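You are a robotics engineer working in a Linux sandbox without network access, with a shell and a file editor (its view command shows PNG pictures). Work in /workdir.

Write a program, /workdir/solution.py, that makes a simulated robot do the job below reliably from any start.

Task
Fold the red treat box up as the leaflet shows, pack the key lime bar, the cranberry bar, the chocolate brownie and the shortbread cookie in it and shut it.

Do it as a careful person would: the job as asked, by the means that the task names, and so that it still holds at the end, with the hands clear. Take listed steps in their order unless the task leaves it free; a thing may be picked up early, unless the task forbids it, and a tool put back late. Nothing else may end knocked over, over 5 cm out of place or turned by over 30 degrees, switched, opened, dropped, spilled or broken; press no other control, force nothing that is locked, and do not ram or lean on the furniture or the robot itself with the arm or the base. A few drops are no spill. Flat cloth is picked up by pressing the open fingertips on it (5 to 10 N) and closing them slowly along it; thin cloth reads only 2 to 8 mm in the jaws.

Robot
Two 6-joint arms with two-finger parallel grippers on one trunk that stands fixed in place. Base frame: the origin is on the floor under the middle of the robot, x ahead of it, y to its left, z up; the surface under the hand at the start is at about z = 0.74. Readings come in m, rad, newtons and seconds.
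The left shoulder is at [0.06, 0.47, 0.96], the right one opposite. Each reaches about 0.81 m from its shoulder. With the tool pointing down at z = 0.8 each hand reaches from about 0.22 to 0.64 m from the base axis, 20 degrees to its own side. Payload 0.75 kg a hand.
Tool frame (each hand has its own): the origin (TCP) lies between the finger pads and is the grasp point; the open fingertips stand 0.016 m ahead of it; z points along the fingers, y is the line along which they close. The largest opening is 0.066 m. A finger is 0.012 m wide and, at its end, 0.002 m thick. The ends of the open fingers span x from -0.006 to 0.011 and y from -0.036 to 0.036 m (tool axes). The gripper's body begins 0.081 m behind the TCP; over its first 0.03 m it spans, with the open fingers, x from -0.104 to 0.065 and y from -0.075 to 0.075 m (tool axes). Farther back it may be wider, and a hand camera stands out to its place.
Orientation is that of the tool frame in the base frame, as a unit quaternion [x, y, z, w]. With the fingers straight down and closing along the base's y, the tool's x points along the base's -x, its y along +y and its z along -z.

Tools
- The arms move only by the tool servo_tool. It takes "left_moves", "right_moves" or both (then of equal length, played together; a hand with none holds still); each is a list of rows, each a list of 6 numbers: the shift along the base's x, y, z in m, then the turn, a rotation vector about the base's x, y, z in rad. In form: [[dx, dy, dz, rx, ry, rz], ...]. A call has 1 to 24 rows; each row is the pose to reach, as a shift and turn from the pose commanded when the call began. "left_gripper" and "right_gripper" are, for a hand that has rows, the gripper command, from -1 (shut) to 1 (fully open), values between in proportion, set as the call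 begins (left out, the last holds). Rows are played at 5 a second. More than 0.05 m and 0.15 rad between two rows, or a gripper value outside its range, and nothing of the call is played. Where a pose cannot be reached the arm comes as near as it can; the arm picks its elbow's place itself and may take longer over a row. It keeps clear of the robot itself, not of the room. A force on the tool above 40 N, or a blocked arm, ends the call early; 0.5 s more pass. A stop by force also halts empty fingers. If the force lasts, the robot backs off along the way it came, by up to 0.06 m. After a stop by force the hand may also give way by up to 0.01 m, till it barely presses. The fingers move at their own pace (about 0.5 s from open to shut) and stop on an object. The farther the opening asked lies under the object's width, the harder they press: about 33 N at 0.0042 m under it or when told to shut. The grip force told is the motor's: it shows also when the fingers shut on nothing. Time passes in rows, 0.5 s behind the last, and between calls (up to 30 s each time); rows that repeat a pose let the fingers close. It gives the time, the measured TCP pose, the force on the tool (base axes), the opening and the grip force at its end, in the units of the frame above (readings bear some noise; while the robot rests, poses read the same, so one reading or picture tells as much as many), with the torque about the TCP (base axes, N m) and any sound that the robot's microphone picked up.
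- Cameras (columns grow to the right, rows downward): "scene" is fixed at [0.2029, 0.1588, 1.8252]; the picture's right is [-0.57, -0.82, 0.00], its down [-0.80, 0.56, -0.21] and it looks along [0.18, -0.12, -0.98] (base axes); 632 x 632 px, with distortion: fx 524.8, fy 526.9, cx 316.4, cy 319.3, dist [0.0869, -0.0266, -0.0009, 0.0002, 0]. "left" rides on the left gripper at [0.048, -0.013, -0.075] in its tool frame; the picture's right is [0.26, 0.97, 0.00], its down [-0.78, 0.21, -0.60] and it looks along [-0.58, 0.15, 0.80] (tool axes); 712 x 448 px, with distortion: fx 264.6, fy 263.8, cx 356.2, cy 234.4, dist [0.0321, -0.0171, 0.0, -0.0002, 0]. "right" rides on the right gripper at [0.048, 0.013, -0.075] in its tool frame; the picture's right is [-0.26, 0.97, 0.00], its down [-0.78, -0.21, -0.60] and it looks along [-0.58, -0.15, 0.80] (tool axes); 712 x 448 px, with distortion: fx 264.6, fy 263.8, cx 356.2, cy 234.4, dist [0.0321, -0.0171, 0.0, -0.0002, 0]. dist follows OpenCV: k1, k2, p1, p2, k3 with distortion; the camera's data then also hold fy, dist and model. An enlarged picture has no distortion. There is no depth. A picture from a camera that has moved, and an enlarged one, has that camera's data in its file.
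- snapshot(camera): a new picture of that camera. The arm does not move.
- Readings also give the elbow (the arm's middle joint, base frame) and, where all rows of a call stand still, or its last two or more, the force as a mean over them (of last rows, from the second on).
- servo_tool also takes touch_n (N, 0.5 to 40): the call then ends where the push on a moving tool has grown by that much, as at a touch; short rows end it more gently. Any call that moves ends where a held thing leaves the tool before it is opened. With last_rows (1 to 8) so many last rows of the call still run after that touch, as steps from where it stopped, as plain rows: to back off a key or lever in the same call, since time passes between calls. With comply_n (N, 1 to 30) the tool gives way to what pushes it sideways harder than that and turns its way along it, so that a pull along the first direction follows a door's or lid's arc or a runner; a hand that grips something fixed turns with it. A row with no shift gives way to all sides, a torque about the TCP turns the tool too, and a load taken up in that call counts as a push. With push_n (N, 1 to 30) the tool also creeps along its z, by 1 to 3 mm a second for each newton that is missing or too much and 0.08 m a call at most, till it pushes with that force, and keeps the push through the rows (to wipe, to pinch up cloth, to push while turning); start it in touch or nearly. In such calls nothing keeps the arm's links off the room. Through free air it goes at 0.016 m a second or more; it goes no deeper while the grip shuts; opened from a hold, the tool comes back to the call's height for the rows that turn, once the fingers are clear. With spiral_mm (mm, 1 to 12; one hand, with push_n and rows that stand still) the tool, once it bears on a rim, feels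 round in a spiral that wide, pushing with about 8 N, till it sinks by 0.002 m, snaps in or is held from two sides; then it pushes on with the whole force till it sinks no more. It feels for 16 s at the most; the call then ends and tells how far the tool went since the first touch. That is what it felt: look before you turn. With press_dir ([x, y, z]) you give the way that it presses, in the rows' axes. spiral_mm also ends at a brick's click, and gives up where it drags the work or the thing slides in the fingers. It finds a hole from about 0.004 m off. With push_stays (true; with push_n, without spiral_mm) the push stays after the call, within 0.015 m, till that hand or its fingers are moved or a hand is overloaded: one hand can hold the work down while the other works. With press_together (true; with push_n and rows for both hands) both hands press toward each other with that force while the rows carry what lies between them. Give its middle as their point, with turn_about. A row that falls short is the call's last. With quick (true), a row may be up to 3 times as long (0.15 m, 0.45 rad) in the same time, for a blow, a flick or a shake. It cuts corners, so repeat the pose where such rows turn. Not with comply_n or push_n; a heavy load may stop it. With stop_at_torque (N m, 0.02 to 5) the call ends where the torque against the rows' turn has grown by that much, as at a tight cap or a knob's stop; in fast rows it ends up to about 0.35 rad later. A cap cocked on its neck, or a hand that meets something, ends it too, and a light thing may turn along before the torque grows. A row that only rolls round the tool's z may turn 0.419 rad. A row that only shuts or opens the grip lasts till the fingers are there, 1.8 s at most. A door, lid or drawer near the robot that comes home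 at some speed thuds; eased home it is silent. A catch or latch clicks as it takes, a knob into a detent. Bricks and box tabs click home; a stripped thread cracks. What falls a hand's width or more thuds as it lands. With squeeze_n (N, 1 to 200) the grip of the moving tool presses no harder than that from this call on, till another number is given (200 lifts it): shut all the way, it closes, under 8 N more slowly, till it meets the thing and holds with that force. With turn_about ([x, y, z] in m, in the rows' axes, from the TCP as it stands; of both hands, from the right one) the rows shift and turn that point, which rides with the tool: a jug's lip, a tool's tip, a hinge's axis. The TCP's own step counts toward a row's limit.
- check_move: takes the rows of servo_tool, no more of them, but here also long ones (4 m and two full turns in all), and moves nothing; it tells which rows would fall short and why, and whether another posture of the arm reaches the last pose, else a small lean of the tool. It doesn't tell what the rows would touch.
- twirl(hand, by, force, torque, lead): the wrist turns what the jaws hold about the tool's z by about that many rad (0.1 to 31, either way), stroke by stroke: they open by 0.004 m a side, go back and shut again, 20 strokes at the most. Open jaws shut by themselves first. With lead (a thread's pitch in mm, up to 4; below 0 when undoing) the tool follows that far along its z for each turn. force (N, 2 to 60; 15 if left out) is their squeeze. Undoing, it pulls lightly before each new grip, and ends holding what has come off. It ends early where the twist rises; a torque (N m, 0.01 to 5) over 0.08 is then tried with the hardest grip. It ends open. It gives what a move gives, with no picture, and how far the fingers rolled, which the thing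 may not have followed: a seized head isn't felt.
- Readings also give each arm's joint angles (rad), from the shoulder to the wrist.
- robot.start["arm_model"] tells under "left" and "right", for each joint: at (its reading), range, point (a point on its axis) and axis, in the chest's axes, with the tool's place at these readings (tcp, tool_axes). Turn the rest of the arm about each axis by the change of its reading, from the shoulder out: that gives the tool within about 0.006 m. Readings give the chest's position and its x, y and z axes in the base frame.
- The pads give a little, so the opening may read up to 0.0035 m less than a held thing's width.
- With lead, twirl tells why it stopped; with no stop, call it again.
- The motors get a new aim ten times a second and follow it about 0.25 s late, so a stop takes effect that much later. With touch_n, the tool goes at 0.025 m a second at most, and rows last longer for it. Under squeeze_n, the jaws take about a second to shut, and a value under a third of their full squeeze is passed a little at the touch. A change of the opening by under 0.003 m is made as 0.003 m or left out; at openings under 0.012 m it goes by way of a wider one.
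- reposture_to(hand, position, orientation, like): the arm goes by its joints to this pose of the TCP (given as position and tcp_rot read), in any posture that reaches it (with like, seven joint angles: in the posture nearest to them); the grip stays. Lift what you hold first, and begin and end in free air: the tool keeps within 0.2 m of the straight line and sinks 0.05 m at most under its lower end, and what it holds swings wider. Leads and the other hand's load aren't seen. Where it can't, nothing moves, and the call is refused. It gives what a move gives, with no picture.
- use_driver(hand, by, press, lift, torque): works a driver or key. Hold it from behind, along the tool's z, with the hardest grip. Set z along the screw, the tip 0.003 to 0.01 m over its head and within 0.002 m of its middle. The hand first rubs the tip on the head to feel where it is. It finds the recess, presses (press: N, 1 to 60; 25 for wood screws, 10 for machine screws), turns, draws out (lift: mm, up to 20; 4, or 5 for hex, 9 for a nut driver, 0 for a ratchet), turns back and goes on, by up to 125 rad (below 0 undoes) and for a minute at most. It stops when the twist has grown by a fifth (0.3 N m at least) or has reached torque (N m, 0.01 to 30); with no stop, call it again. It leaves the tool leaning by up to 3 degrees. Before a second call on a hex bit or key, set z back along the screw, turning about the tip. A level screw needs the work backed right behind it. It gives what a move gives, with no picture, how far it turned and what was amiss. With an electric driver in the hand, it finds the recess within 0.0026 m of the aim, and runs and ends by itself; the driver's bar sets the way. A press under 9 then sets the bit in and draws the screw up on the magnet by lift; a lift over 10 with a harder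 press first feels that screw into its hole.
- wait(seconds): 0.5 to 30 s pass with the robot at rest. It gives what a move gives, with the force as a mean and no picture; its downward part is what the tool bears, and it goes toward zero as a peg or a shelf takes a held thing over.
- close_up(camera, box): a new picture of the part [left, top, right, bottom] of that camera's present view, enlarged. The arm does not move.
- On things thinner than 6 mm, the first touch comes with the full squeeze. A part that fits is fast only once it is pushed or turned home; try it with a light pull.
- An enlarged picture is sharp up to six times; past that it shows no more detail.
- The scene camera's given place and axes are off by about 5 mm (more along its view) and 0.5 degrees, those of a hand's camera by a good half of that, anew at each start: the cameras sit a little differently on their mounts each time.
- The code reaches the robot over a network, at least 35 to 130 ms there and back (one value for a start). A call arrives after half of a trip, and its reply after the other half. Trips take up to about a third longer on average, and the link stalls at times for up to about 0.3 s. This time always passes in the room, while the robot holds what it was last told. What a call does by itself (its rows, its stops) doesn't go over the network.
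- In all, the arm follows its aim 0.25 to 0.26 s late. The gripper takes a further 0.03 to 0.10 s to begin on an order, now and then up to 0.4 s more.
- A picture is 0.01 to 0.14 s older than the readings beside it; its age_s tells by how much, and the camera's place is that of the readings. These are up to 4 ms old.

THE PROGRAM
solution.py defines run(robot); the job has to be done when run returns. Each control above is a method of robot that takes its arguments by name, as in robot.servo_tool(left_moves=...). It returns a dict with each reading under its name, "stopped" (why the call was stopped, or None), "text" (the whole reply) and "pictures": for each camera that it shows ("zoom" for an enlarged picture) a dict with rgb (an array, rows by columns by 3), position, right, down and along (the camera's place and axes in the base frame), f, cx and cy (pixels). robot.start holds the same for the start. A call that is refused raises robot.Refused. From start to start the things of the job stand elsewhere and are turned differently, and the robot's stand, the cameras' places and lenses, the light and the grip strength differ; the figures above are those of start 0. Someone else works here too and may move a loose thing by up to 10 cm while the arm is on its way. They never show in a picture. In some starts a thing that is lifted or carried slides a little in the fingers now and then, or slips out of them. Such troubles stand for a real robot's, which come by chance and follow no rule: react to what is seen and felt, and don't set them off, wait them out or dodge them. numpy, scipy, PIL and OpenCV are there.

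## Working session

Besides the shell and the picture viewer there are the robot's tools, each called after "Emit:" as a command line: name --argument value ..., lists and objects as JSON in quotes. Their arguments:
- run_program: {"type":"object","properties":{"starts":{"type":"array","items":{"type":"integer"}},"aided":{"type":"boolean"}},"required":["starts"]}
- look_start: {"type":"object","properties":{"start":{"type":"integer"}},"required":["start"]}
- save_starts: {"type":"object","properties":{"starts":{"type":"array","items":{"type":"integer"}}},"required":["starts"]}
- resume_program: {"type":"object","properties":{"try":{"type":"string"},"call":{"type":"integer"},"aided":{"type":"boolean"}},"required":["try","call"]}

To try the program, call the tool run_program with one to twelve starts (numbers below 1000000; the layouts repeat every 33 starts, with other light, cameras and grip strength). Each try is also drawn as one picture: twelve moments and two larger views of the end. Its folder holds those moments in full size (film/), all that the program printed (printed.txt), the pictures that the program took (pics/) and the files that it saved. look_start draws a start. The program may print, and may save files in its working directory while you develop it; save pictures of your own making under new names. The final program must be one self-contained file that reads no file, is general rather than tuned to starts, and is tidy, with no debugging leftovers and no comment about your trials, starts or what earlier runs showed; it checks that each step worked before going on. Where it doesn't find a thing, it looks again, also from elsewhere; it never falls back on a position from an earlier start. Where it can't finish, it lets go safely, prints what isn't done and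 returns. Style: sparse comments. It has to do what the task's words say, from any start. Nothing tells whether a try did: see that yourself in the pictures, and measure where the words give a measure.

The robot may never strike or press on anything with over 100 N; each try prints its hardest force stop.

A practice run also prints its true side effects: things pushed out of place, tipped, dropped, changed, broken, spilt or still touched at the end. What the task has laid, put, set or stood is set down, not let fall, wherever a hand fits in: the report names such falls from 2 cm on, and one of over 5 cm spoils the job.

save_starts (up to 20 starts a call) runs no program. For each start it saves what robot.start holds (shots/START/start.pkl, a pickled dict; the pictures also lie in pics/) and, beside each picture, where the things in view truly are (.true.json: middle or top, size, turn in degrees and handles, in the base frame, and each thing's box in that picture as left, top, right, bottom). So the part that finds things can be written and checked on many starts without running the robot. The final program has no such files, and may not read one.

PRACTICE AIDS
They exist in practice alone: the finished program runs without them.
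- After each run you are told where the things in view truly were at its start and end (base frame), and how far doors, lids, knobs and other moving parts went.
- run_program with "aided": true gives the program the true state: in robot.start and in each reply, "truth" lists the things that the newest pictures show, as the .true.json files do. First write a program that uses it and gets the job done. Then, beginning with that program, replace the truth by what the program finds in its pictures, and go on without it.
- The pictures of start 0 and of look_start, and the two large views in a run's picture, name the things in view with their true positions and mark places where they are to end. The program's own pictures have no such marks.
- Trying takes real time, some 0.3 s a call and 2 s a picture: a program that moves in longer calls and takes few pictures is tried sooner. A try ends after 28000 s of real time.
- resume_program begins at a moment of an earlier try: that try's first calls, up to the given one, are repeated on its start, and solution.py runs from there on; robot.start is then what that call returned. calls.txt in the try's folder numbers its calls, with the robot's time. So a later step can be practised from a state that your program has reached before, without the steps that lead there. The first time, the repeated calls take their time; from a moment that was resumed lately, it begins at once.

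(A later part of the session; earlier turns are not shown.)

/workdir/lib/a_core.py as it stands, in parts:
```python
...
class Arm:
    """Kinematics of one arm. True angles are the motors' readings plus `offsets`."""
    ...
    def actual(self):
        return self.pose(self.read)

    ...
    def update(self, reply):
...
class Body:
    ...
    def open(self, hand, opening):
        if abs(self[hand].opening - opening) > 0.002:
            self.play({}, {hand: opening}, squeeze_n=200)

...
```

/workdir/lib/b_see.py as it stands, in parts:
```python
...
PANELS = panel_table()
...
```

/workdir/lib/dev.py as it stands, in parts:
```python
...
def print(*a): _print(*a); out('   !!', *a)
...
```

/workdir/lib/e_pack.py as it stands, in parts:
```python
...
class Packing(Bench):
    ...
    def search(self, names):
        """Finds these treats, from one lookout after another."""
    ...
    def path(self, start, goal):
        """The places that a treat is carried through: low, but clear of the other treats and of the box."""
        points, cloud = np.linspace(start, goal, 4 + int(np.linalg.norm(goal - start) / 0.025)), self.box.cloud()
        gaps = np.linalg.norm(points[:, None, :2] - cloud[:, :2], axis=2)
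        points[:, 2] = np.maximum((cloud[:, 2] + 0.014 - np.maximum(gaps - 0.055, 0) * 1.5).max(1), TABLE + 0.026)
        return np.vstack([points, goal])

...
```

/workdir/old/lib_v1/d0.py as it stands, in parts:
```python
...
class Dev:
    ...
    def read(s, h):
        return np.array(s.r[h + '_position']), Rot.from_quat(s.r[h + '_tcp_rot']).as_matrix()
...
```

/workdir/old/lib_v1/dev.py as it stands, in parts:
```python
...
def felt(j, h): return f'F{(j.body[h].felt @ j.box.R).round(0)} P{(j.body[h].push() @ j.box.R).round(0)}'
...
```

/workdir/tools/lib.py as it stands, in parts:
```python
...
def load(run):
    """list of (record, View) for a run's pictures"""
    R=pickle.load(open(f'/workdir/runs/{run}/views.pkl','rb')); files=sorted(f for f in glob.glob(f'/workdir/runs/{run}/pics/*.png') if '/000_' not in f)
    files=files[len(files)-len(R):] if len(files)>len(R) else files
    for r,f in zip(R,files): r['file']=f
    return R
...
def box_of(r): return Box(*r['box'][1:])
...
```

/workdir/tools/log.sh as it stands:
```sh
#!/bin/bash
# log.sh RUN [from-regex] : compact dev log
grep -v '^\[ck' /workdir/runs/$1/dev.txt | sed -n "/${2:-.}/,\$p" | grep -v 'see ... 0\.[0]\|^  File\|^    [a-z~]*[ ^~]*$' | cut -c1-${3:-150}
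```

View /workdir/runs/056_start1/film.png

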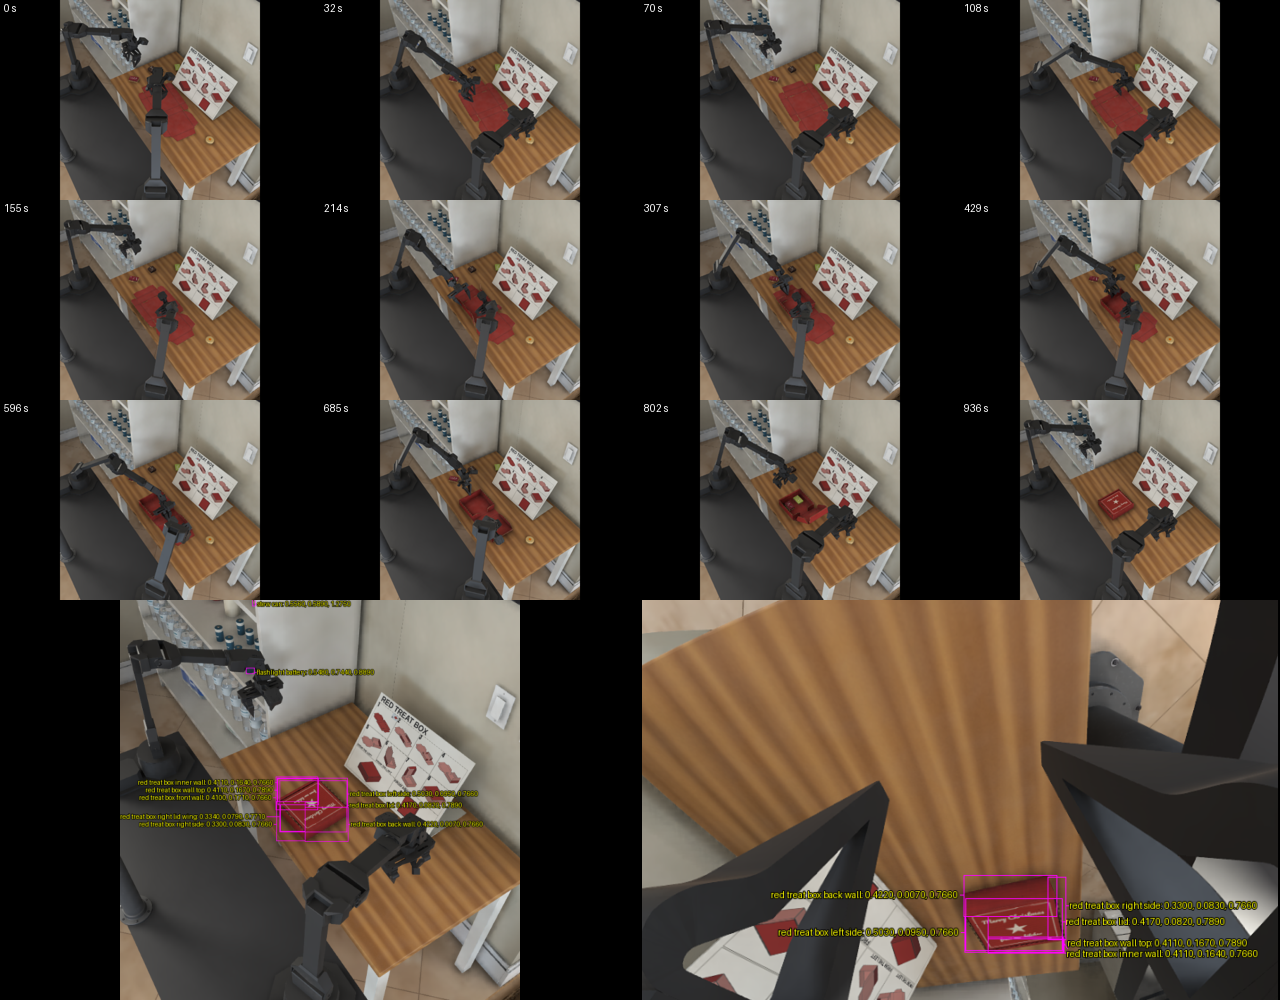

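```bash
cd /workdir; for s in 1 7 10; do echo == $s; tools/log.sh 056_start$s 'STAND THE FRONT' 150 | sed '/PRISE UP THE FAR W/q' | sed 's/ box([-0-9,.]*)$//; s/  */ /g' | head -32; done
```

```text
== 1
c187 t325 STAND THE FRONT WALL UP
c187 t325 PRISE UP THE INNER
 prise inner True 50/10/26 49/10/23 49/10/28 49/14/29 44/13/28 44/13/27 41/13/9
 c203 t358 box(-19,-2,4.9) mm0.016 [82,87] fs=85 nfe=85 ffe=81 inner=9 err(1,0,-0.3)
 c209 square_si l w44.4 g1.0 [ 86. -15. 39.] [ 41. -15. 39.] e [-3. -0. 1.] F [ 7. -5. 4.] ns=92.0 fs=84.8
 c211 square_si l w44.8 g2.0 [ 85. -15. 39.] [ 41. -15. 39.] e [-3. 0. 1.] F [ 7. -5. 2.] ns=92.0 fs=84.8
 c213 square_si l w44.0 g0.1 [109. -14. 78.] [ 65. -14. 78.] e [ 1. 1. -0.] F [ 0. -1. -5.] ns=89.2 fs=84.8
 c216 square_si l w45.2 g3.1 [-42. -14. 36.] [-87. -14. 36.] e [ 2. 1. -2.] F [-13. 7. -7.] ns=89.2 fs=92.0
 c218 square_si l w44.8 g2.1 [-42. -15. 36.] [-87. -14. 36.] e [ 2. 0. -2.] F [-12. 6. -7.] ns=89.2 fs=92.0
 c220 square_si l w44.0 g0.1 [-65. -16. 77.] [-109. -16. 77.] e [-1. -1. -1.] F [ 1. 0. -5.] ns=89.2 fs=92.0
 c224 raise_fro l w66.0 g0.0 [ -1. -122. 32.] [ -1. -180. -1.] e [-1. -3. -2.] F [ 8. -9. 7.] front=0.1 top=-0.8 inner=10.2 ns=89.2 fs=91.9 b
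 c226 raise_fro l w66.0 g0.1 [ 0. -26. 122.] [ 0. -83. 89.] e [0. 0. 2.] F [ 6. -8. 1.] front=78.7 top=7.9 inner=21.1 ns=87.7 fs=85.9 box(1,-1,0
 c228 raise_fro l w65.2 g0.1 [ 3. 4. 99.] [ 3. -52. 65.] e [3. 8. 1.] F [ 2. -2. 8.] front=89.8 top=32.2 inner=37.2 ns=87.7 fs=85.9 box(1,-1,0.7
 c230 raise_fro l w64.6 g0.1 [ 4. 1. 69.] [ 3. -56. 37.] e [ 3. -0. -6.] F [-4. 9. 8.] front=84.0 top=76.4 inner=52.6 ns=89.5 fs=89.5 box(1,-1,
 c232 raise_fro l w64.2 g0.1 [ 4. -1. 66.] [ 3. -57. 35.] e [ 3. -1. -8.] F [-5. 9. 8.] front=84.7 top=74.8 inner=58.6 ns=89.5 fs=89.5 box(1,-1,
 c234 raise_fro l w66.0 g0.0 [ -1. -58. 100.] [ -1. -115. 67.] e [-1. 0. 0.] F [-9. 6. -3.] front=45.1 top=40.9 inner=31.6 ns=89.1 fs=89.5 box
 c236 raise_fro l w66.0 g0.1 [ -1. -59. 140.] [ -1. -116. 108.] e [-0. -1. 1.] F [ 0. 1. -4.] front=45.1 top=40.9 inner=31.6 ns=89.1 fs=89.5 box
 c243 t411 box(-18,-5,5.2) mm0.019 [93,92] fs=90 nfe=86 ffe=86 front=45 top=41 inner=32 err(1,1,0.5)
 gauge front 45
c243 t411 LOCK THE FRONT WALL'S TABS
 c248 roll_fron l w66.0 g0.1 [ 1. -50. 18.] [ 1. -116. 13.] e [ 1. -6. -5.] F [-1. 4. 5.] front=89.0 top=87.5 inner=54.4 ns=89.0 fs=89.0 box
 c250 roll_fron l w39.2 g0.1 [ 2. -45. 21.] [ 2. -85. 17.] e [ 2. -1. -4.] F [ 6. -8. 3.] front=86.1 top=80.0 inner=56.0 ns=89.2 fs=89.5 box(1,
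 c252 roll_fron l w31.2 g1.2 [ 2. -52. 17.] [ 2. -83. 14.] e [ 2. -1. -2.] F [-1. 2. 6.] front=89.2 top=86.1 inner=60.1 ns=89.2 fs=89.5 box(1,
 c254 roll_fron l w27.2 g1.1 [ 1. -57. 13.] [ 1. -84. 11.] e [ 1. -1. -1.] F [-2. 3. 5.] front=88.5 top=91.5 inner=62.9 ns=89.3 fs=89.5 box(1,
 c256 roll_fron l w13.0 g28.0 [ 1. -70. 13.] [ 1. -83. 12.] e [ 1. 2. -1.] F [-8. 9. -5.] front=89.2 top=72.2 inner=100.5 ns=89.5 fs=89.6 box(
 c258 roll_fron l w10.4 g28.2 [ 1. -72. 13.] [ 1. -83. 12.] e [ 1. 1. -1.] F [-6. 7. -6.] front=89.7 top=70.1 inner=106.9 ns=89.5 fs=89.6 box(
 c261 t434 click, click 
 c272 t448 box(-21,-4,4.9) mm0.019 [92,93] fs=89 nfe=90 ffe=90 front=90 top=81 inner=98 err(2,-1,0.7)
 gauge front 90
c272 t448 PRISE UP THE FAR WING
== 7
c269 t478 STAND THE FRONT WALL UP
c269 t478 PRISE UP THE INNER
 prise inner True 48/12/23 47/12/22 47/12/27 47/14/29 43/14/29 43/13/29 38/13/10
 c285 t511 box(-10,-1,4.7) mm0.029 [83,86] fs=83 nfe=81 ffe=82 inner=9 err(-0,-2,-0.3)
 c291 square_si l w44.5 g1.9 [ 86. -15. 39.] [ 41. -15. 38.] e [-3. 0. 0.] F [ 4. -3. 3.] ns=92.0 fs=83.4
 c293 square_si l w44.3 g1.9 [ 85. -15. 38.] [ 41. -15. 38.] e [-3. 0. 0.] F [ 5. -4. 4.] ns=92.0 fs=83.4
 c295 square_si l w43.5 g0.1 [108. -14. 81.] [ 65. -14. 81.] e [0. 1. 3.] F [ 0. -1. -4.] ns=91.4 fs=83.4
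 c298 square_si l w44.6 g3.2 [-43. -14. 38.] [-87. -14. 38.] e [ 1. 1. -0.] F [-15. 8. -6.] ns=91.4 fs=92.0
 c300 square_si l w44.5 g2.2 [-43. -15. 38.] [-87. -15. 38.] e [ 1. 0. -0.] F [-13. 6. -5.] ns=91.4 fs=92.0
 c302 square_si l w43.5 g0.0 [-66. -15. 79.] [-110. -16. 79.] e [-2. -1. 1.] F [ 0. 1. -5.] ns=91.4 fs=91.5
 c306 raise_fro l w65.9 g0.9 [ -2. -122. 33.] [ -2. -179. 0.] e [-2. -2. -1.] F [ 6. -7. 4.] front=-0.0 top=-0.2 inner=11.1 ns=91.4 fs=91.5 
 c308 raise_fro l w65.8 g0.3 [ -0. -25. 122.] [ -0. -82. 89.] e [-0. 1. 2.] F [ 6. -8. 2.] front=78.8 top=8.3 inner=21.5 ns=85.4 fs=85.9 box(-1,
 c310 raise_fro l w64.8 g0.1 [ 3. 3. 98.] [ 2. -53. 65.] e [2. 7. 1.] F [ 2. -2. 8.] front=88.5 top=32.6 inner=39.2 ns=85.4 fs=85.9 box(-1,-4,-0
 c312 raise_fro l w64.0 g0.0 [ 3. -0. 67.] [ 2. -56. 36.] e [ 3. -1. -7.] F [-4. 10. 6.] front=84.2 top=62.9 inner=69.5 ns=88.3 fs=88.3 box(-1,-4
 c314 raise_fro l w63.7 g0.0 [ 3. -1. 66.] [ 2. -57. 35.] e [ 3. -2. -8.] F [-2. 8. 7.] front=84.1 top=63.0 inner=71.1 ns=88.8 fs=88.8 box(-1,-5
 c316 raise_fro l w65.6 g0.0 [ 0. -60. 100.] [ 0. -116. 67.] e [ 0. -1. 0.] F [-8. 5. -3.] front=45.3 top=32.8 inner=39.7 ns=88.8 fs=88.8 box
 c318 raise_fro l w65.6 g0.0 [ -1. -61. 140.] [ -2. -118. 108.] e [-2. -1. 1.] F [ 0. 1. -5.] front=45.3 top=32.8 inner=39.7 ns=88.8 fs=88.8 box
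 c325 t563 box(-11,-3,5.0) mm0.031 [94,92] fs=89 nfe=86 ffe=86 front=45 top=33 inner=40 err(-1,-2,-0.6)
 gauge front 42
c325 t563 LOCK THE FRONT WALL'S TABS
 c330 roll_fron l w65.9 g0.6 [ 0. -51. 19.] [ 0. -117. 14.] e [ 0. -7. -5.] F [-1. 3. 5.] front=86.7 top=69.4 inner=74.8 ns=88.3 fs=88.3 box
 c332 roll_fron l w38.7 g1.2 [ 1. -46. 21.] [ 1. -85. 18.] e [ 1. -2. -3.] F [ 4. -5. 4.] front=85.4 top=60.7 inner=77.4 ns=88.5 fs=88.5 box(-1
 c334 roll_fron l w33.3 g1.1 [ 0. -51. 16.] [ 0. -84. 14.] e [ 0. -1. -2.] F [-3. 2. 5.] front=86.7 top=64.5 inner=82.2 ns=88.5 fs=88.5 box(-1
 c336 roll_fron l w27.2 g0.5 [ -0. -57. 12.] [ -0. -85. 9.] e [-0. -1. -3.] F [-2. 2. 4.] front=87.8 top=68.0 inner=89.0 ns=88.6 fs=88.6 box(-1
 c338 roll_fron l w9.0 g25.1 [ 0. -74. 10.] [ 1. -83. 9.] e [ 1. -0. -4.] F [-11. 11. -9.] front=89.9 top=71.0 inner=109.1 ns=88.4 fs=88.4 bo
 c340 roll_fron l w9.0 g25.4 [ 1. -74. 10.] [ 1. -83. 9.] e [ 1. -0. -4.] F [-9. 11. -9.] front=89.9 top=70.9 inner=109.2 ns=88.4 fs=88.4 box(0
 c367 t625 box(-12,-6,5.2) mm0.075 [93,92] fs=88 nfe=86 ffe=86 front=52 top=42 inner=70 err(0,-2,0.2)
c367 t625 SLIDE THE BOX INTO PLACE
 c380 t643 box(-4,-3,2.0) mm0.078 [94,94] fs=90 nfe=88 ffe=88 front=51 top=40 inner=70 err(1,-1,0.3)
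 c385 roll_fron l w65.6 g0.1 [ 2. -55. 15.] [ 2. -120. 10.] e [ 2. -11. -9.] F [-1. 2. 4.] front=51.0 top=40.0 inner=70.2 ns=90.3 fs=90.3 
 c387 roll_fron l w40.5 g6.1 [ 2. -50. 20.] [ 2. -91. 17.] e [ 2. -7. -4.] F [ 9. -9. 6.] front=73.8 top=23.7 inner=65.6 ns=90.1 fs=90.1 box(0,
 c389 roll_fron l w38.1 g24.6 [ 2. -54. 19.] [ 1. -92. 17.] e [ 2. -6. 1.] F [ 1. -2. 17.] front=72.3 top=7.4 inner=83.6 ns=90.1 fs=90.1 box(0,
== 10
c187 t327 STAND THE FRONT WALL UP
c187 t327 PRISE UP THE INNER
 prise inner True 47/10/20 47/10/20 47/10/28 47/13/27 44/12/28 44/12/27 37/12/11
 c203 t360 box(-3,3,4.1) mm0.025 [83,83] fs=80 nfe=83 ffe=82 inner=10 err(0,-0,0.3)
 c209 square_si l w44.2 g1.5 [ 86. -15. 39.] [ 42. -15. 39.] e [-2. 0. 1.] F [ 6. -5. 5.] ns=92.0 fs=80.5
 c211 square_si l w44.4 g1.4 [ 86. -15. 39.] [ 41. -15. 39.] e [-2. 0. 1.] F [ 7. -5. 5.] ns=92.0 fs=80.5
 c213 square_si l w43.9 g0.0 [109. -14. 79.] [ 65. -14. 79.] e [1. 1. 1.] F [ 0. -0. -5.] ns=90.3 fs=80.5
 c216 square_si l w44.8 g3.0 [-42. -14. 36.] [-87. -14. 36.] e [ 2. 1. -2.] F [-14. 8. -8.] ns=90.3 fs=92.0
 c218 square_si l w44.5 g1.7 [-42. -14. 36.] [-86. -14. 36.] e [ 2. 1. -2.] F [-10. 6. -6.] ns=90.3 fs=92.0
 c220 square_si l w43.9 g0.1 [-65. -16. 78.] [-109. -16. 78.] e [-1. -1. 0.] F [-0. 1. -5.] ns=90.3 fs=90.1
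 c224 raise_fro l w66.0 g0.6 [ -1. -120. 33.] [ -1. -178. 1.] e [-1. -1. -0.] F [ 6. -6. 3.] front=0.0 top=-0.6 inner=11.6 ns=90.3 fs=90.1 b
 c226 raise_fro l w66.0 g0.3 [ -2. -24. 122.] [ -2. -81. 89.] e [-2. 2. 2.] F [ 5. -7. 2.] front=76.8 top=8.5 inner=23.3 ns=86.4 fs=85.3 box(0,-
 c228 raise_fro l w65.2 g0.0 [ 3. 4. 99.] [ 2. -52. 66.] e [3. 8. 2.] F [ 2. -4. 7.] front=88.8 top=19.7 inner=49.3 ns=86.4 fs=85.3 box(0,-1,0.3
 c230 raise_fro l w64.6 g0.1 [ 3. -1. 69.] [ 3. -57. 37.] e [ 3. -1. -5.] F [-3. 5. 13.] front=86.6 top=17.8 inner=113.8 ns=86.6 fs=86.6 box(0,-1
 c232 raise_fro l w64.3 g0.0 [ 3. -1. 69.] [ 3. -57. 37.] e [ 3. -2. -5.] F [-3. 6. 13.] front=86.4 top=17.8 inner=114.0 ns=86.8 fs=86.8 box(0,-1
 c234 raise_fro l w65.9 g0.1 [ -1. -59. 100.] [ -1. -116. 66.] e [-1. -1. 0.] F [-8. 5. -3.] front=46.7 top=6.9 inner=66.2 ns=86.8 fs=86.8 box(
 c236 raise_fro l w65.9 g0.0 [ -4. -61. 140.] [ -4. -119. 107.] e [-3. -2. 1.] F [-1. -0. -5.] front=46.7 top=6.9 inner=66.2 ns=86.8 fs=86.8 box(
 c243 t412 box(-4,1,4.3) mm0.030 [90,90] nfe=84 ffe=84 front=47 top=7 inner=66 err(1,1,0.1)
 gauge front 45
c243 t412 LOCK THE FRONT WALL'S TABS
 c248 roll_fron l w66.0 g0.1 [ 2. -50. 18.] [ 1. -116. 13.] e [ 1. -6. -5.] F [-1. 2. 6.] front=90.3 top=14.7 inner=128.0 ns=86.3 fs=86.3 bo
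 c250 roll_fron l w39.4 g1.5 [ 2. -45. 22.] [ 2. -84. 19.] e [ 2. -1. -3.] F [ 6. -6. 3.] front=86.6 top=12.2 inner=117.3 ns=86.6 fs=86.6 box(1
 c252 roll_fron l w35.5 g13.9 [ 2. -47. 18.] [ 2. -83. 15.] e [ 2. 1. -1.] F [-1. 4. 5.] front=88.1 top=8.7 inner=126.1 ns=87.2 fs=87.2 box(1
 c254 roll_fron l w26.2 g2.7 [ 1. -56. 15.] [ 1. -82. 12.] e [1. 1. 0.] F [-1. 1. 8.] front=90.5 top=18.6 inner=132.3 ns=88.1 fs=88.1 box(1,-1
 c256 roll_fron l w10.1 g32.9 [ 1. -72. 13.] [ 1. -82. 12.] e [ 1. 2. -1.] F [-6. 8. -4.] front=90.7 top=50.3 inner=125.4 ns=88.8 fs=88.8 box(
 c258 roll_fron l w8.5 g33.3 [ 1. -73. 13.] [ 1. -82. 12.] e [ 1. 1. -1.] F [-7. 8. -7.] front=90.6 top=57.4 inner=121.9 ns=88.9 fs=88.9 box(1
 c285 t474 box(-4,-2,4.1) mm0.076 [94,92] fs=90 nfe=87 ffe=87 front=52 top=35 inner=75 err(1,-1,0.3)
c285 t474 SLIDE THE BOX INTO PLACE
 c298 t493 box(-3,-3,3.6) mm0.075 [94,92] fs=90 nfe=87 ffe=87 front=50 top=35 inner=75 err(1,0,-0.1)
 c303 roll_fron l w66.0 g0.7 [ 1. -66. 11.] [ 2. -132. 8.] e [ 1. -23. -12.] F [ 3. -5. 6.] front=6.3 top=42.1 inner=74.9 ns=89.9 fs=89.6 b
 c305 roll_fron l w41.9 g10.1 [-13. -82. 13.] [ -11. -124. 12.] e [-12. -40. -10.] F [ 11. -27. 8.] front=8.9 top=62.5 inner=74.9 ns=89.8 fs=89
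 c307 roll_fron l w38.0 g20.1 [-13. -86. 8.] [ -12. -124. 7.] e [-12. -38. -10.] F [ 2. -16. 8.] front=3.2 top=68.9 inner=74.3 ns=89.8 fs=89
```

```bash
cd /workdir && tools/log.sh 056_start1 'PRISE UP THE FAR W' 170 | sed 's/ box([-0-9,.]*)$//; s/  */ /g; s/nfe=[0-9]* ffe=[0-9]* //; s/front=[0-9]* top=[0-9]* inner=[0-9]* //'
```

```text
c272 t448 PRISE UP THE FAR WING
 prise far wing True 59/10/27 59/11/16 59/11/27 58/14/28 55/14/32 55/14/31 44/10/18
 c288 t481 box(-20,-2,4.2) mm0.020 [94,91] fs=89 fw=14 err(1,-2,0.4)
c288 t481 PRISE UP THE NEAR WING
 prise near wing True 55/10/25 54/11/22 54/10/29 54/14/29 51/13/29 50/13/30 42/6/8
 c302 t510 box(-22,-4,4.8) mm0.021 [92,92] fs=89 nw=15 fw=14 err(2,-1,-0.1)
c302 t510 FOLD THE FAR WING UP
 !! fold the far wing up: the right hand cannot reach [ 0.554 -0.142 0.75 ]
 c310 t521 box(-22,-3,4.8) mm0.021 [92,92] fs=89 nw=15 fw=14 err(2,-2,0.8)
 gauge fw 18
c310 t521 SLIDE THE BOX INTO PLACE
 c323 t539 box(-1,1,2.4) mm0.016 [93,92] fs=89 nw=15 fw=14 err(1,-1,0.2)
 c339 t571 box(-1,1,2.3) mm0.035 [93,92] fs=89 nw=15 fw=97 err(1,-1,0.3)
 gauge fw 102
c339 t571 FOLD THE NEAR WING UP
 c356 t607 box(-2,3,2.5) mm0.048 [93,92] nw=94 fw=97 err(2,-1,0.1)
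 gauge nw 102
c356 t607 PRISE UP THE FLAP
 prise flap True 57/10/27 56/11/24 56/11/27 56/14/30 52/12/26 52/13/28 41/7/8
 c372 t640 box(-4,0,2.1) mm0.051 [93,92] flap=13 nw=94 fw=97 err(1,-1,0.5)
c372 t640 FOLD THE FLAP UP
 c390 t674 box(-5,1,2.2) mm0.060 [93,92] flap=68 nw=94 fw=97 err(1,-1,0.4)
 gauge flap 66
c390 t674 STAND THE BACK WALL UP
 c396 lift_lid r w30.0 g0.0 [ 93. 217. 20.] [ 63. 217. 22.] e [ 2. 0. -1.] F [-2. -1. 3.] back=-0.4 lid=0.1 nw=93.9
 c400 lift_lid r w2.2 g12.2 [ 81. 216. 20.] [ 79. 216. 20.] e [ 4. -0. -2.] F [-2. 0. 8.] back=nan lid=0.0 nw=87.1
 c403 lift_lid r w2.8 g11.8 [ 79. 135. 126.] [ 76. 135. 127.] e [1. 1. 0.] F [ 7. 11. -0.] back=47.4 lid=8.6 nw=90.7
 c406 lift_lid r w2.8 g11.7 [ 79. 135. 127.] [ 76. 135. 127.] e [1. 1. 1.] F [ 6. 11. -0.] back=48.0 lid=8.1 nw=90.7
 c408 lift_lid r w2.8 g11.5 [ 79. 180. 90.] [ 77. 180. 90.] e [ 2. -4. -0.] F [-6. -8. -2.] back=27.4 lid=6.5 nw=87.1
 c411 lift_lid r w29.8 g0.1 [ 93. 179. 181.] [ 63. 179. 184.] e [ 0. -1. 3.] F [-1. -1. -5.] back=nan lid=-1.3 nw=87.0
 c419 raise_bac r w0.0 g22.0 [ 1. 67. 150.] [ 1. 67. 150.] e [ 1. -2. 1.] F [7. 6. 2.] back=88.3 lid=9.8 nw=87.0
 c421 raise_bac r w0.0 g21.9 [ -0. 66. 150.] [ -0. 66. 150.] e [-0. -3. 1.] F [6. 6. 2.] back=89.2 lid=8.9 nw=87.0
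 c423 raise_bac r w0.0 g22.0 [ 2. 287. 114.] [ 2. 287. 114.] e [ 2. 1. -0.] F [-8. -3. -5.] back=nan lid=0.3 nw=87.0
 c432 t734 box(-5,-4,3.7) mm0.042 [94,92] fs=90 flap=69 nw=87 fw=97 err(-0,-0,-0.0)
 gauge back 42
c432 t734 PACK THE KEY LIME BAR
 plan left key [0.758 0.313] -> [0.457 0.118] None
 plan left key [0.758 0.313] -> [0.58 0.31] None
 c441 t750 box(-6,-4,3.7) mm0.044 [94,92] ns=90 fs=90 flap=69 nw=87 fw=97 err(0,-0,-0.1)
 c443 see key 0.63 [0.642 0.335] err[-1. 0.] 0
 plan left key [0.642 0.335] -> [0.457 0.119] ((0, 22, 0), -149)
 c446 see key 0.73 [0.643 0.336] err[0. 1.] 0
 c448 see key 0.76 [0.645 0.339] err[2. 4.] 0
 c450 grip w39.2 g4.6
 c458 t782 box(-6,-3,3.6) mm0.065 [94,93] ns=90 fs=90 flap=69 nw=87 fw=97 err(-0,-1,0.0)
c458 t782 PACK THE CRANBERRY BAR
 plan left cra [0.41 0.388] -> [0.381 0.114] ((180, 0, 0), -38)
 c460 see cra 0.66 [0.414 0.39 ] err[0. 0.] 1
 c462 see cra 0.67 [0.415 0.39 ] err[1. 0.] 1
 c464 grip w39.2 g3.6
 c471 t804 box(-5,-3,3.6) mm0.066 [94,92] ns=90 fs=90 flap=69 nw=87 fw=97 err(0,-1,0.1)
c471 t804 PACK THE CHOCOLATE BROWNIE
 plan left cho [0.58 0.405] -> [0.456 0.054] ((270, 0, 0), -2)
 c473 see cho 0.64 [0.582 0.405] err[ 0. -1.] 2
 c475 see cho 0.64 [0.583 0.405] err[ 1. -1.] 5
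 c477 grip w41.8 g3.3
 c485 t828 box(-5,-3,3.5) mm0.085 [94,92] ns=90 fs=90 flap=69 nw=87 fw=97 err(1,-1,0.1)
c485 t828 PACK THE SHORTBREAD COOKIE
 plan right sho [ 0.548 -0.315] -> [0.39 0.047] ((90, 15, 0), 4)
 c487 see sho 0.59 [ 0.548 -0.313] err[2. 2.] 0
 c489 see sho 0.26 [ 0.55 -0.312] err[4. 3.] 0
 c491 grip w49.4 g4.5
 c492 t841 stopped in row 12 (right hand): the held thing left the tool; the commanded pose is now the measured one
 !! pack the shortbread cookie: stopped in row 12 (right hand): the held thing left the tool; the commanded pose is now the measured one
 c498 t845 box(-6,-3,3.6) mm0.084 [94,92] ns=90 fs=90 flap=69 nw=87 fw=97 err(1,-1,-0.0)
 c505 see sho 0.46 [ 0.519 -0.25 ] err[1. 0.] 0
 plan right sho [ 0.519 -0.25 ] -> [0.39 0.047] ((90, 15, 0), 4)
 c508 see sho 0.61 [ 0.521 -0.249] err[3. 1.] 0
 c510 see sho 0.23 [ 0.522 -0.248] err[4. 2.] 0
 c512 grip w49.2 g3.7
 c521 t882 box(-3,-3,3.2) mm0.102 [94,92] fs=90 flap=69 nw=87 fw=97 err(0,-0,0.5)
 c523 see key 0.69 [0.452 0.122] err[-1. 2.] 0
 c523 see cra 0.28 [0.373 0.111] err[-4. 1.] 0
 c523 see cho 0.74 [0.452 0.057] err[1. 3.] 0
 c523 see sho 0.28 [0.381 0.046] err[-4. 2.] 0
c524 t886 SHUT THE LID
 c527 swing_lid l w0.0 g22.1 [ 3. -75. 48.] [ 3. -75. 48.] e [ 3. 0. -4.] F [-1. 2. 12.] back=39.6 lid=-0.2 flap=68.6 nw=nan fw=nan
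 c532 swing_lid r w0.0 g21.9 [ 1. 74. 149.] [ 1. 74. 149.] e [ 1. -1. -0.] F [8. 8. 2.] back=90.0 lid=6.0 flap=68.6 nw=87.0 fw=97.3
 c534 swing_lid r w0.0 g21.4 [ 1. -1. 109.] [ 1. -1. 109.] e [ 1. -1. -1.] F [7. 9. 4.] back=90.5 lid=54.2 flap=68.6 nw=87.3 fw=97.3
 c536 swing_lid l w0.0 g22.2 [ -2. -115. 88.] [ -2. -115. 88.] e [-2. -0. 1.] F [-7. 3. -4.] back=90.5 lid=54.4 flap=68.5 nw=87.4 fw=97.3
 c538 tuck_flap l w24.8 g0.1 [ -1. -47. 139.] [ -1. -64. 122.] e [-1. -1. -1.] F [-2. 1. 5.] back=90.5 lid=57.1 flap=69.0 nw=87.4 fw=97.3
 c540 tuck_flap r w0.0 g21.8 [ 0. 88. 41.] [ 0. 88. 41.] e [ 0. 0. -0.] F [7. 6. 4.] back=90.5 lid=57.2 flap=69.2 nw=87.4 fw=97.3
 c542 tuck_flap l w25.2 g0.1 [ 0. -43. 129.] [ 0. -66. 119.] e [ 0. -1. -2.] F [ 7. -7. 1.] back=89.7 lid=57.4 flap=71.0 nw=87.4 fw=97.3
 c544 tuck_flap l w25.0 g0.1 [ 2. -59. 75.] [ 2. -76. 57.] e [ 2. -1. -1.] F [-6. 4. -4.] back=90.5 lid=79.0 flap=96.5 nw=87.6 fw=97.3
 c546 tuck_flap l w25.0 g0.1 [ 1. -57. 72.] [ 1. -82. 72.] e [ 1. 0. -2.] F [ 7. -8. 1.] back=89.7 lid=80.7 flap=95.3 nw=87.7 fw=97.3
 c548 tuck_flap l w25.0 g0.0 [ -1. -54. 48.] [ -1. -79. 48.] e [-1. -2. -3.] F [ 7. -9. 3.] back=89.4 lid=90.8 flap=89.2 nw=nan fw=97.3
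 c551 tuck_flap l w25.2 g0.1 [ -1. -53. 48.] [ -1. -78. 48.] e [-1. -1. -3.] F [ 4. -5. 4.] back=89.4 lid=90.8 flap=89.2 nw=nan fw=97.2
 c554 tuck_flap r w0.0 g22.3 [ -2. 115. 50.] [ -2. 115. 50.] e [-2. 1. -1.] F [-8. -5. -6.] back=88.6 lid=91.6 flap=88.2 nw=nan fw=97.2
 c557 tuck_flap l w25.0 g0.1 [ -1. -53. 118.] [ -1. -78. 118.] e [1. 0. 0.] F [ 0. -0. -5.] back=87.4 lid=92.9 flap=86.7 nw=nan fw=97.2
 c560 tuck_flap r w0.0 g21.7 [ 0. 166. 122.] [ 0. 166. 122.] e [0. 1. 1.] F [-7. -4. -5.] back=87.4 lid=92.9 flap=86.7 nw=87.8 fw=97.2
 c567 t936 box(-1,-5,4.4) mm0.088 [95,95] fs=90 lid=93 flap=87 nw=88 fw=97 err(2,-1,0.2)
 gauge lid 93
```

```bash
cd /workdir && tools/log.sh 056_start16 . 150 | sed 's/  */ /g' | head -40; for s in 1 4 5 7 10; do echo == $s; tools/log.sh 056_start$s . 150 | grep "prise \|!!\|SLIDE\|heard\|thud" | sed 's/  */ /g; s/ prise //' | cut -c1-110; done
```

```text
c6 t5 survey [0.4143 0.0575 0.74 ] 170.9
c30 t33 calibrate left True [2. 2. 2.8 5.5 1.4 1.2 2.2 1.1 2. 1.7] [-1.5 -0.4 -0.2 2.8 -0.6 2.1] [-18. 9. -4.]
c54 t59 calibrate right True [1.3 1.2 2.1 2.9 5.2 1.8 1.3 1.4 0.9 1.7] [ 1.7 0.2 -0.1 -3.5 0.1 1.5] [-3. 10. -1.]
 offset [ 0.0006 -0.0008 -0.001 ]
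 c58 t61 box(-10,38,-9.2) mm0.020 [0,0] err(0,0,0.0)
 c60 see key 0.83 [0.354 0.35 ] err[-2. -0.] 0
 c60 see cra 0.59 [0.516 0.353] err[-5. 2.] 1
 c60 see cho 0.56 [0.46 0.435] err[-3. 2.] 5
 c62 see key 0.19 [0.354 0.349] err[-2. -1.] 0
 c62 see cra 0.67 [0.517 0.352] err[-4. 1.] 1
 c62 see cho 0.68 [0.46 0.434] err[-3. 1.] 2
 c65 see sho 0.43 [ 0.593 -0.222] err[-5. -0.] 0
c66 t72 MOVE THE SHORTBREAD COOKIE ASIDE
 plan right sho [ 0.593 -0.222] -> [ 0.57 -0.28] ((30, 0, 0), -10)
 c68 see sho 0.44 [ 0.6 -0.217] err[2. 5.] 0
 c70 see sho 0.39 [ 0.602 -0.216] err[4. 6.] 0
 !! move the shortbread cookie aside: the right hand cannot reach [ 0.602 -0.216 0.75 ]
 plan right sho [ 0.602 -0.216] -> [ 0.57 -0.28] ((270, 0, 0), 110)
 c74 see sho 0.34 [ 0.6 -0.215] err[2. 7.] 0
 c76 see sho 0.10 [ 0.6 -0.215] err[2. 7.] 0
 !! move the shortbread cookie aside: the shortbread cookie is no longer there
 c85 see sho 0.43 [ 0.594 -0.222] err[-4. -0.] 0
 plan right sho [ 0.594 -0.222] -> [ 0.57 -0.28] ((30, 0, 0), -10)
 c88 see sho 0.48 [ 0.599 -0.217] err[1. 5.] 0
 c90 see sho 0.39 [ 0.602 -0.216] err[4. 6.] 0
 !! move the shortbread cookie aside: the right hand cannot reach [ 0.602 -0.216 0.75 ]
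 plan right sho [ 0.602 -0.216] -> [ 0.57 -0.28] ((270, 0, 0), 110)
 c94 see sho 0.34 [ 0.6 -0.215] err[2. 7.] 0
 c96 see sho 0.10 [ 0.6 -0.215] err[2. 7.] 0
 !! move the shortbread cookie aside: the shortbread cookie is no longer there
 c105 see sho 0.42 [ 0.593 -0.221] err[-5. 1.] 0
 plan right sho [ 0.593 -0.221] -> [ 0.57 -0.28] ((30, 0, 0), -10)
 c108 see sho 0.47 [ 0.6 -0.217] err[2. 5.] 0
 c110 see sho 0.39 [ 0.602 -0.216] err[4. 6.] 0
 !! move the shortbread cookie aside: the right hand cannot reach [ 0.602 -0.216 0.75 ]
 !! STOPPED get_ready could not move the shortbread cookie aside
== 1
c62 t70 SLIDE THE BOX INTO PLACE
far side True 60/10/25 59/10/14 59/10/25 59/14/26 57/14/29 57/14/29 41/2/24
near side True 56/10/22 56/11/20 56/10/28 56/13/29 54/13/29 54/13/29 41/0/8
inner True 50/10/26 49/10/23 49/10/28 49/14/29 44/13/28 44/13/27 41/13/9
far wing True 59/10/27 59/11/16 59/11/27 58/14/28 55/14/32 55/14/31 44/10/18
near wing True 55/10/25 54/11/22 54/10/29 54/14/29 51/13/29 50/13/30 42/6/8
 !! fold the far wing up: the right hand cannot reach [ 0.554 -0.142 0.75 ]
c310 t521 SLIDE THE BOX INTO PLACE
flap True 57/10/27 56/11/24 56/11/27 56/14/30 52/12/26 52/13/28 41/7/8
 !! pack the shortbread cookie: stopped in row 12 (right hand): the held thing left the tool; the commanded po
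== 4
c76 t93 SLIDE THE BOX INTO PLACE
far side False 62/10/25 61/10/16 61/10/26 61/13/27 40/0/31 40/0/31 42/2/25
c116 t159 SLIDE THE BOX INTO PLACE
far side False 62/10/26 61/10/16 61/10/26 61/16/26 57/12/29 39/0/26 41/0/21
c143 t208 SLIDE THE BOX INTO PLACE
far side True 60/10/27 59/10/14 59/9/25 59/13/27 56/12/29 56/12/30 46/12/22
near side True 56/10/25 55/10/24 55/10/30 55/13/30 48/12/28 46/12/30 44/12/11
inner True 48/10/24 48/10/25 48/10/28 48/12/28 44/14/29 44/14/28 38/14/12
far wing False 60/10/26 60/10/14 60/9/26 60/13/26 38/0/34 38/0/32 40/3/25
c367 t622 SLIDE THE BOX INTO PLACE
far wing True 60/10/25 60/10/13 60/10/25 59/16/26 53/11/25 42/9/23 42/9/23
near wing True 54/9/23 54/10/22 54/10/29 54/13/28 44/11/27 44/12/28 42/6/9
flap True 56/10/23 56/10/25 56/9/26 56/12/26 43/12/25 43/12/25 41/7/9
== 5
c77 t98 SLIDE THE BOX INTO PLACE
far side False 60/10/24 60/10/14 60/10/26 60/13/27 39/0/34 39/0/32 41/2/25
far side True 59/10/24 59/10/15 59/10/24 58/16/26 54/11/26 44/14/25 44/15/23
near side True 54/10/21 54/9/22 54/10/31 54/13/29 46/11/27 46/11/30 44/7/9
 !! fold the ears in: the right hand cannot reach [ 0.536 -0.012 0.754]
c206 t352 SLIDE THE BOX INTO PLACE
inner True 50/10/25 50/10/24 49/10/28 49/13/29 48/14/30 48/14/28 39/13/13
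far wing True 62/10/25 62/10/14 62/9/26 62/13/26 51/9/22 43/9/23 42/8/24
near wing True 57/10/30 56/10/24 56/9/30 56/12/29 45/10/26 44/11/27 43/7/13
flap True 56/10/23 56/10/22 56/10/26 56/13/28 43/11/27 43/10/28 42/6/10
== 7
c74 t89 SLIDE THE BOX INTO PLACE
far side False 63/11/24 63/12/14 62/12/26 62/14/27 40/0/32 40/0/32 43/1/25
far side False 62/12/26 61/12/15 61/12/27 61/15/25 40/0/32 39/0/32 42/1/25
far side True 62/12/23 61/11/14 61/11/24 61/11/24 58/12/29 58/11/28 41/2/24
near side False 63/10/24 55/12/21 55/12/29 55/14/30 40/0/26 40/0/26 41/0/11
near side False 63/11/26 45/0/20 45/0/27 41/0/26 38/0/33 38/0/32 40/0/10
near side True 55/11/25 55/10/25 55/11/27 55/12/28 53/12/31 53/11/30 45/10/9
inner True 48/12/23 47/12/22 47/12/27 47/14/29 43/14/29 43/13/29 38/13/10
c367 t625 SLIDE THE BOX INTO PLACE
c464 t767 SLIDE THE BOX INTO PLACE
 !! STOPPED fold_front could not lock the front wall's tabs
== 10
c63 t71 SLIDE THE BOX INTO PLACE
far side True 62/10/22 61/10/14 61/10/24 61/13/25 58/13/28 58/13/28 41/2/24
near side True 54/9/22 54/10/24 54/10/27 54/13/27 50/13/28 50/12/29 44/10/9
inner True 47/10/20 47/10/20 47/10/28 47/13/27 44/12/28 44/12/27 37/12/11
c285 t474 SLIDE THE BOX INTO PLACE
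c340 t556 SLIDE THE BOX INTO PLACE
 !! STOPPED fold_front could not lock the front wall's tabs
```

```bash
cd /workdir && cat > /tmp/pr.py <<'E'
import sys,re,glob; sys.path.insert(0,'/workdir/tools')
from lib import *
for run in sys.argv[2:]:
    L=pickle.load(open(f'/workdir/runs/{run}/log.pkl','rb')); V=pickle.load(open(f'/workdir/runs/{run}/views.pkl','rb'))
    d=pickle.load(open(f'/workdir/runs/{run}/ck_fold_sides.pkl','rb')); res=re.findall(r'prise (\w+ ?\w*) (True|False)',open(f'/workdir/runs/{run}/dev.txt').read())
    idx=[i for i,l in enumerate(L) if l[1].get('squeeze_n')==12]
    for i,(name,ok) in zip(idx,res):
        if not re.search(sys.argv[1],name): continue
        hand='left' if 'left_moves' in L[i][1] else 'right'; a=Arm.__new__(Arm); a.__dict__.update(d['arms'][hand])
        box=box_of([v for v in V if v['n']>i][0]); prev=[v for v in V if v['n']<=i][-1]; box=box_of(prev)
        out=box.R@PANELS[name][1]; o=[]
        for k in range(i-1,i+6):
            a.update(L[k][2]); p=a.actual(); s=np.sign(p.R[:,1]@out); inn=p.p-s*p.R[:,1]*a.opening/2; ou=p.p+s*p.R[:,1]*a.opening/2; c=PANELS[name][2]
            o.append(f"{((inn-box.p)@out-c)*1000:.0f},{(inn[2]-.74)*1000:.1f}|{((ou-box.p)@out-c)*1000:.0f},{(ou[2]-.74)*1000:.1f}|{a.felt@out:.0f}")
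        print(run[-2:],name[:5],ok[0],'  '.join(o[:3]+o[4:6]))
E
python3 /tmp/pr.py 'far side' 055_start{3,6,13,15} 056_start{1,4,5,7,10}; python3 /tmp/pr.py 'near side' 055_start{3,6} 056_start{1,4,7}; python3 /tmp/pr.py 'far wing' 056_start{1,4,5}
```

```text
t3 far s T -10,1.7|55,-1.2|-9  -8,1.4|54,-1.4|-5  -10,1.4|52,2.9|14  -11,1.5|50,3.0|6  -12,1.5|43,24.3|10
t6 far s F -15,1.1|51,-1.9|-3  -13,0.9|50,-1.7|6  -16,1.0|47,3.0|12  -16,0.8|46,2.9|11  -16,1.1|21,16.0|2
t6 far s F -18,1.1|47,-1.7|2  -16,1.0|45,-1.6|1  -18,1.1|43,3.1|11  -19,0.9|41,3.0|6  -17,1.4|34,23.7|13
t6 far s T -23,1.0|43,-1.8|-8  -20,0.9|41,-1.8|-2  -23,1.0|38,2.9|13  -23,0.8|38,2.8|7  -23,1.5|29,23.9|12
13 far s T -10,2.1|56,-0.7|0  -7,1.9|55,-0.6|-4  -9,1.5|53,3.5|12  -10,1.6|52,3.8|5  -9,2.5|46,25.9|11
15 far s T -12,3.1|53,0.2|-9  -6,2.7|53,0.3|8  -8,2.6|50,4.1|11  -8,2.5|49,4.1|9  -8,3.1|43,25.3|12
t1 far s T -8,2.7|57,-0.0|-3  -2,2.2|57,-0.1|5  -4,2.1|55,3.9|14  -5,1.9|54,3.7|10  -5,1.8|48,24.2|12
t4 far s F -11,2.6|54,-0.2|3  -9,2.5|53,0.0|3  -11,3.0|50,5.3|11  -11,2.7|50,5.1|5  -11,2.8|26,17.9|4
t4 far s F -12,2.5|52,-0.3|-5  -10,2.5|52,-0.1|5  -12,2.8|49,4.9|12  -12,2.5|49,4.7|8  -11,3.0|42,25.6|12
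t4 far s T -13,3.0|52,0.2|2  -10,2.8|50,0.3|4  -11,2.8|48,4.7|13  -12,2.5|47,4.8|10  -12,3.1|40,25.5|12
t5 far s F -6,3.1|58,0.3|5  -2,2.8|58,0.4|2  -3,3.0|56,4.9|13  -4,3.0|56,4.6|14  -3,2.7|33,17.7|3
t5 far s T -12,3.1|54,0.3|1  -6,2.8|52,0.5|5  -7,2.6|51,4.6|11  -8,2.8|50,4.6|11  -6,3.1|44,24.3|15
t7 far s F -12,1.3|53,-1.7|-3  -10,1.1|53,-1.6|-8  -12,1.6|50,3.6|14  -12,1.2|50,3.6|3  -13,1.7|25,16.9|3
t7 far s F -13,1.3|51,-1.4|-3  -12,1.3|50,-1.4|-4  -14,1.7|47,3.8|4  -14,1.3|47,3.6|4  -15,1.6|22,16.6|2
t7 far s T -14,1.3|51,-1.4|6  -13,1.3|49,-1.4|-4  -15,1.5|46,3.5|13  -16,1.3|45,3.8|16  -17,1.9|37,24.9|11
10 far s T -14,-0.3|52,-3.2|-1  -12,-0.4|50,-3.1|7  -15,-0.2|46,1.1|11  -16,-0.9|45,0.9|6  -16,-0.1|38,22.8|12
t3 near  T -5,1.9|61,-0.7|-3  3,1.5|57,-0.8|2  3,1.6|57,3.3|9  3,1.6|57,3.6|8  2,2.3|50,22.8|8
t6 near  T -0,1.4|66,-1.4|1  1,1.5|56,-1.4|-1  1,1.3|56,3.1|8  0,1.2|56,3.0|6  2,1.9|50,22.2|9
t1 near  T -8,-0.7|58,-3.4|-2  -7,-0.7|50,-3.4|-2  -6,-0.4|49,1.4|7  -7,-0.5|49,1.4|6  -6,0.9|43,22.1|10
t4 near  T -4,2.1|61,-0.7|-1  -0,2.1|55,-0.5|1  -0,2.1|55,3.7|8  -1,2.0|55,3.8|8  6,2.9|50,21.7|11
t7 near  F -4,2.0|62,-1.2|-1  -2,2.0|60,-1.1|0  -2,2.3|52,3.3|5  -3,2.0|52,3.1|6  -2,2.2|35,17.0|6
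t7 near  F -9,2.0|56,-0.9|1  -8,2.0|55,-0.9|3  -8,2.4|37,3.3|4  -8,2.2|33,2.8|-2  -8,2.3|27,16.7|10
t7 near  T -12,2.2|54,-0.7|-4  -5,2.1|50,-0.3|2  -5,2.0|50,3.5|9  -5,1.9|50,3.7|6  -5,2.3|43,22.7|9
t1 far w T -17,3.6|47,0.8|6  -12,3.3|47,1.1|-1  -14,3.2|45,4.9|13  -14,3.2|44,5.1|4  -14,3.3|37,25.2|11
t4 far w F -21,2.2|44,-0.7|1  -18,1.7|43,-0.7|6  -20,1.9|40,4.1|15  -21,1.6|39,4.0|14  -20,1.7|15,16.1|0
t4 far w T -8,1.9|57,-0.8|-4  -5,1.8|55,-0.6|4  -7,1.7|53,3.7|12  -7,1.5|52,3.7|13  -5,2.3|44,23.1|15
t5 far w T -21,1.7|44,-1.4|-7  -19,1.3|44,-1.5|3  -21,1.9|40,4.0|10  -22,1.5|40,3.6|11  -16,2.6|31,23.3|12
```

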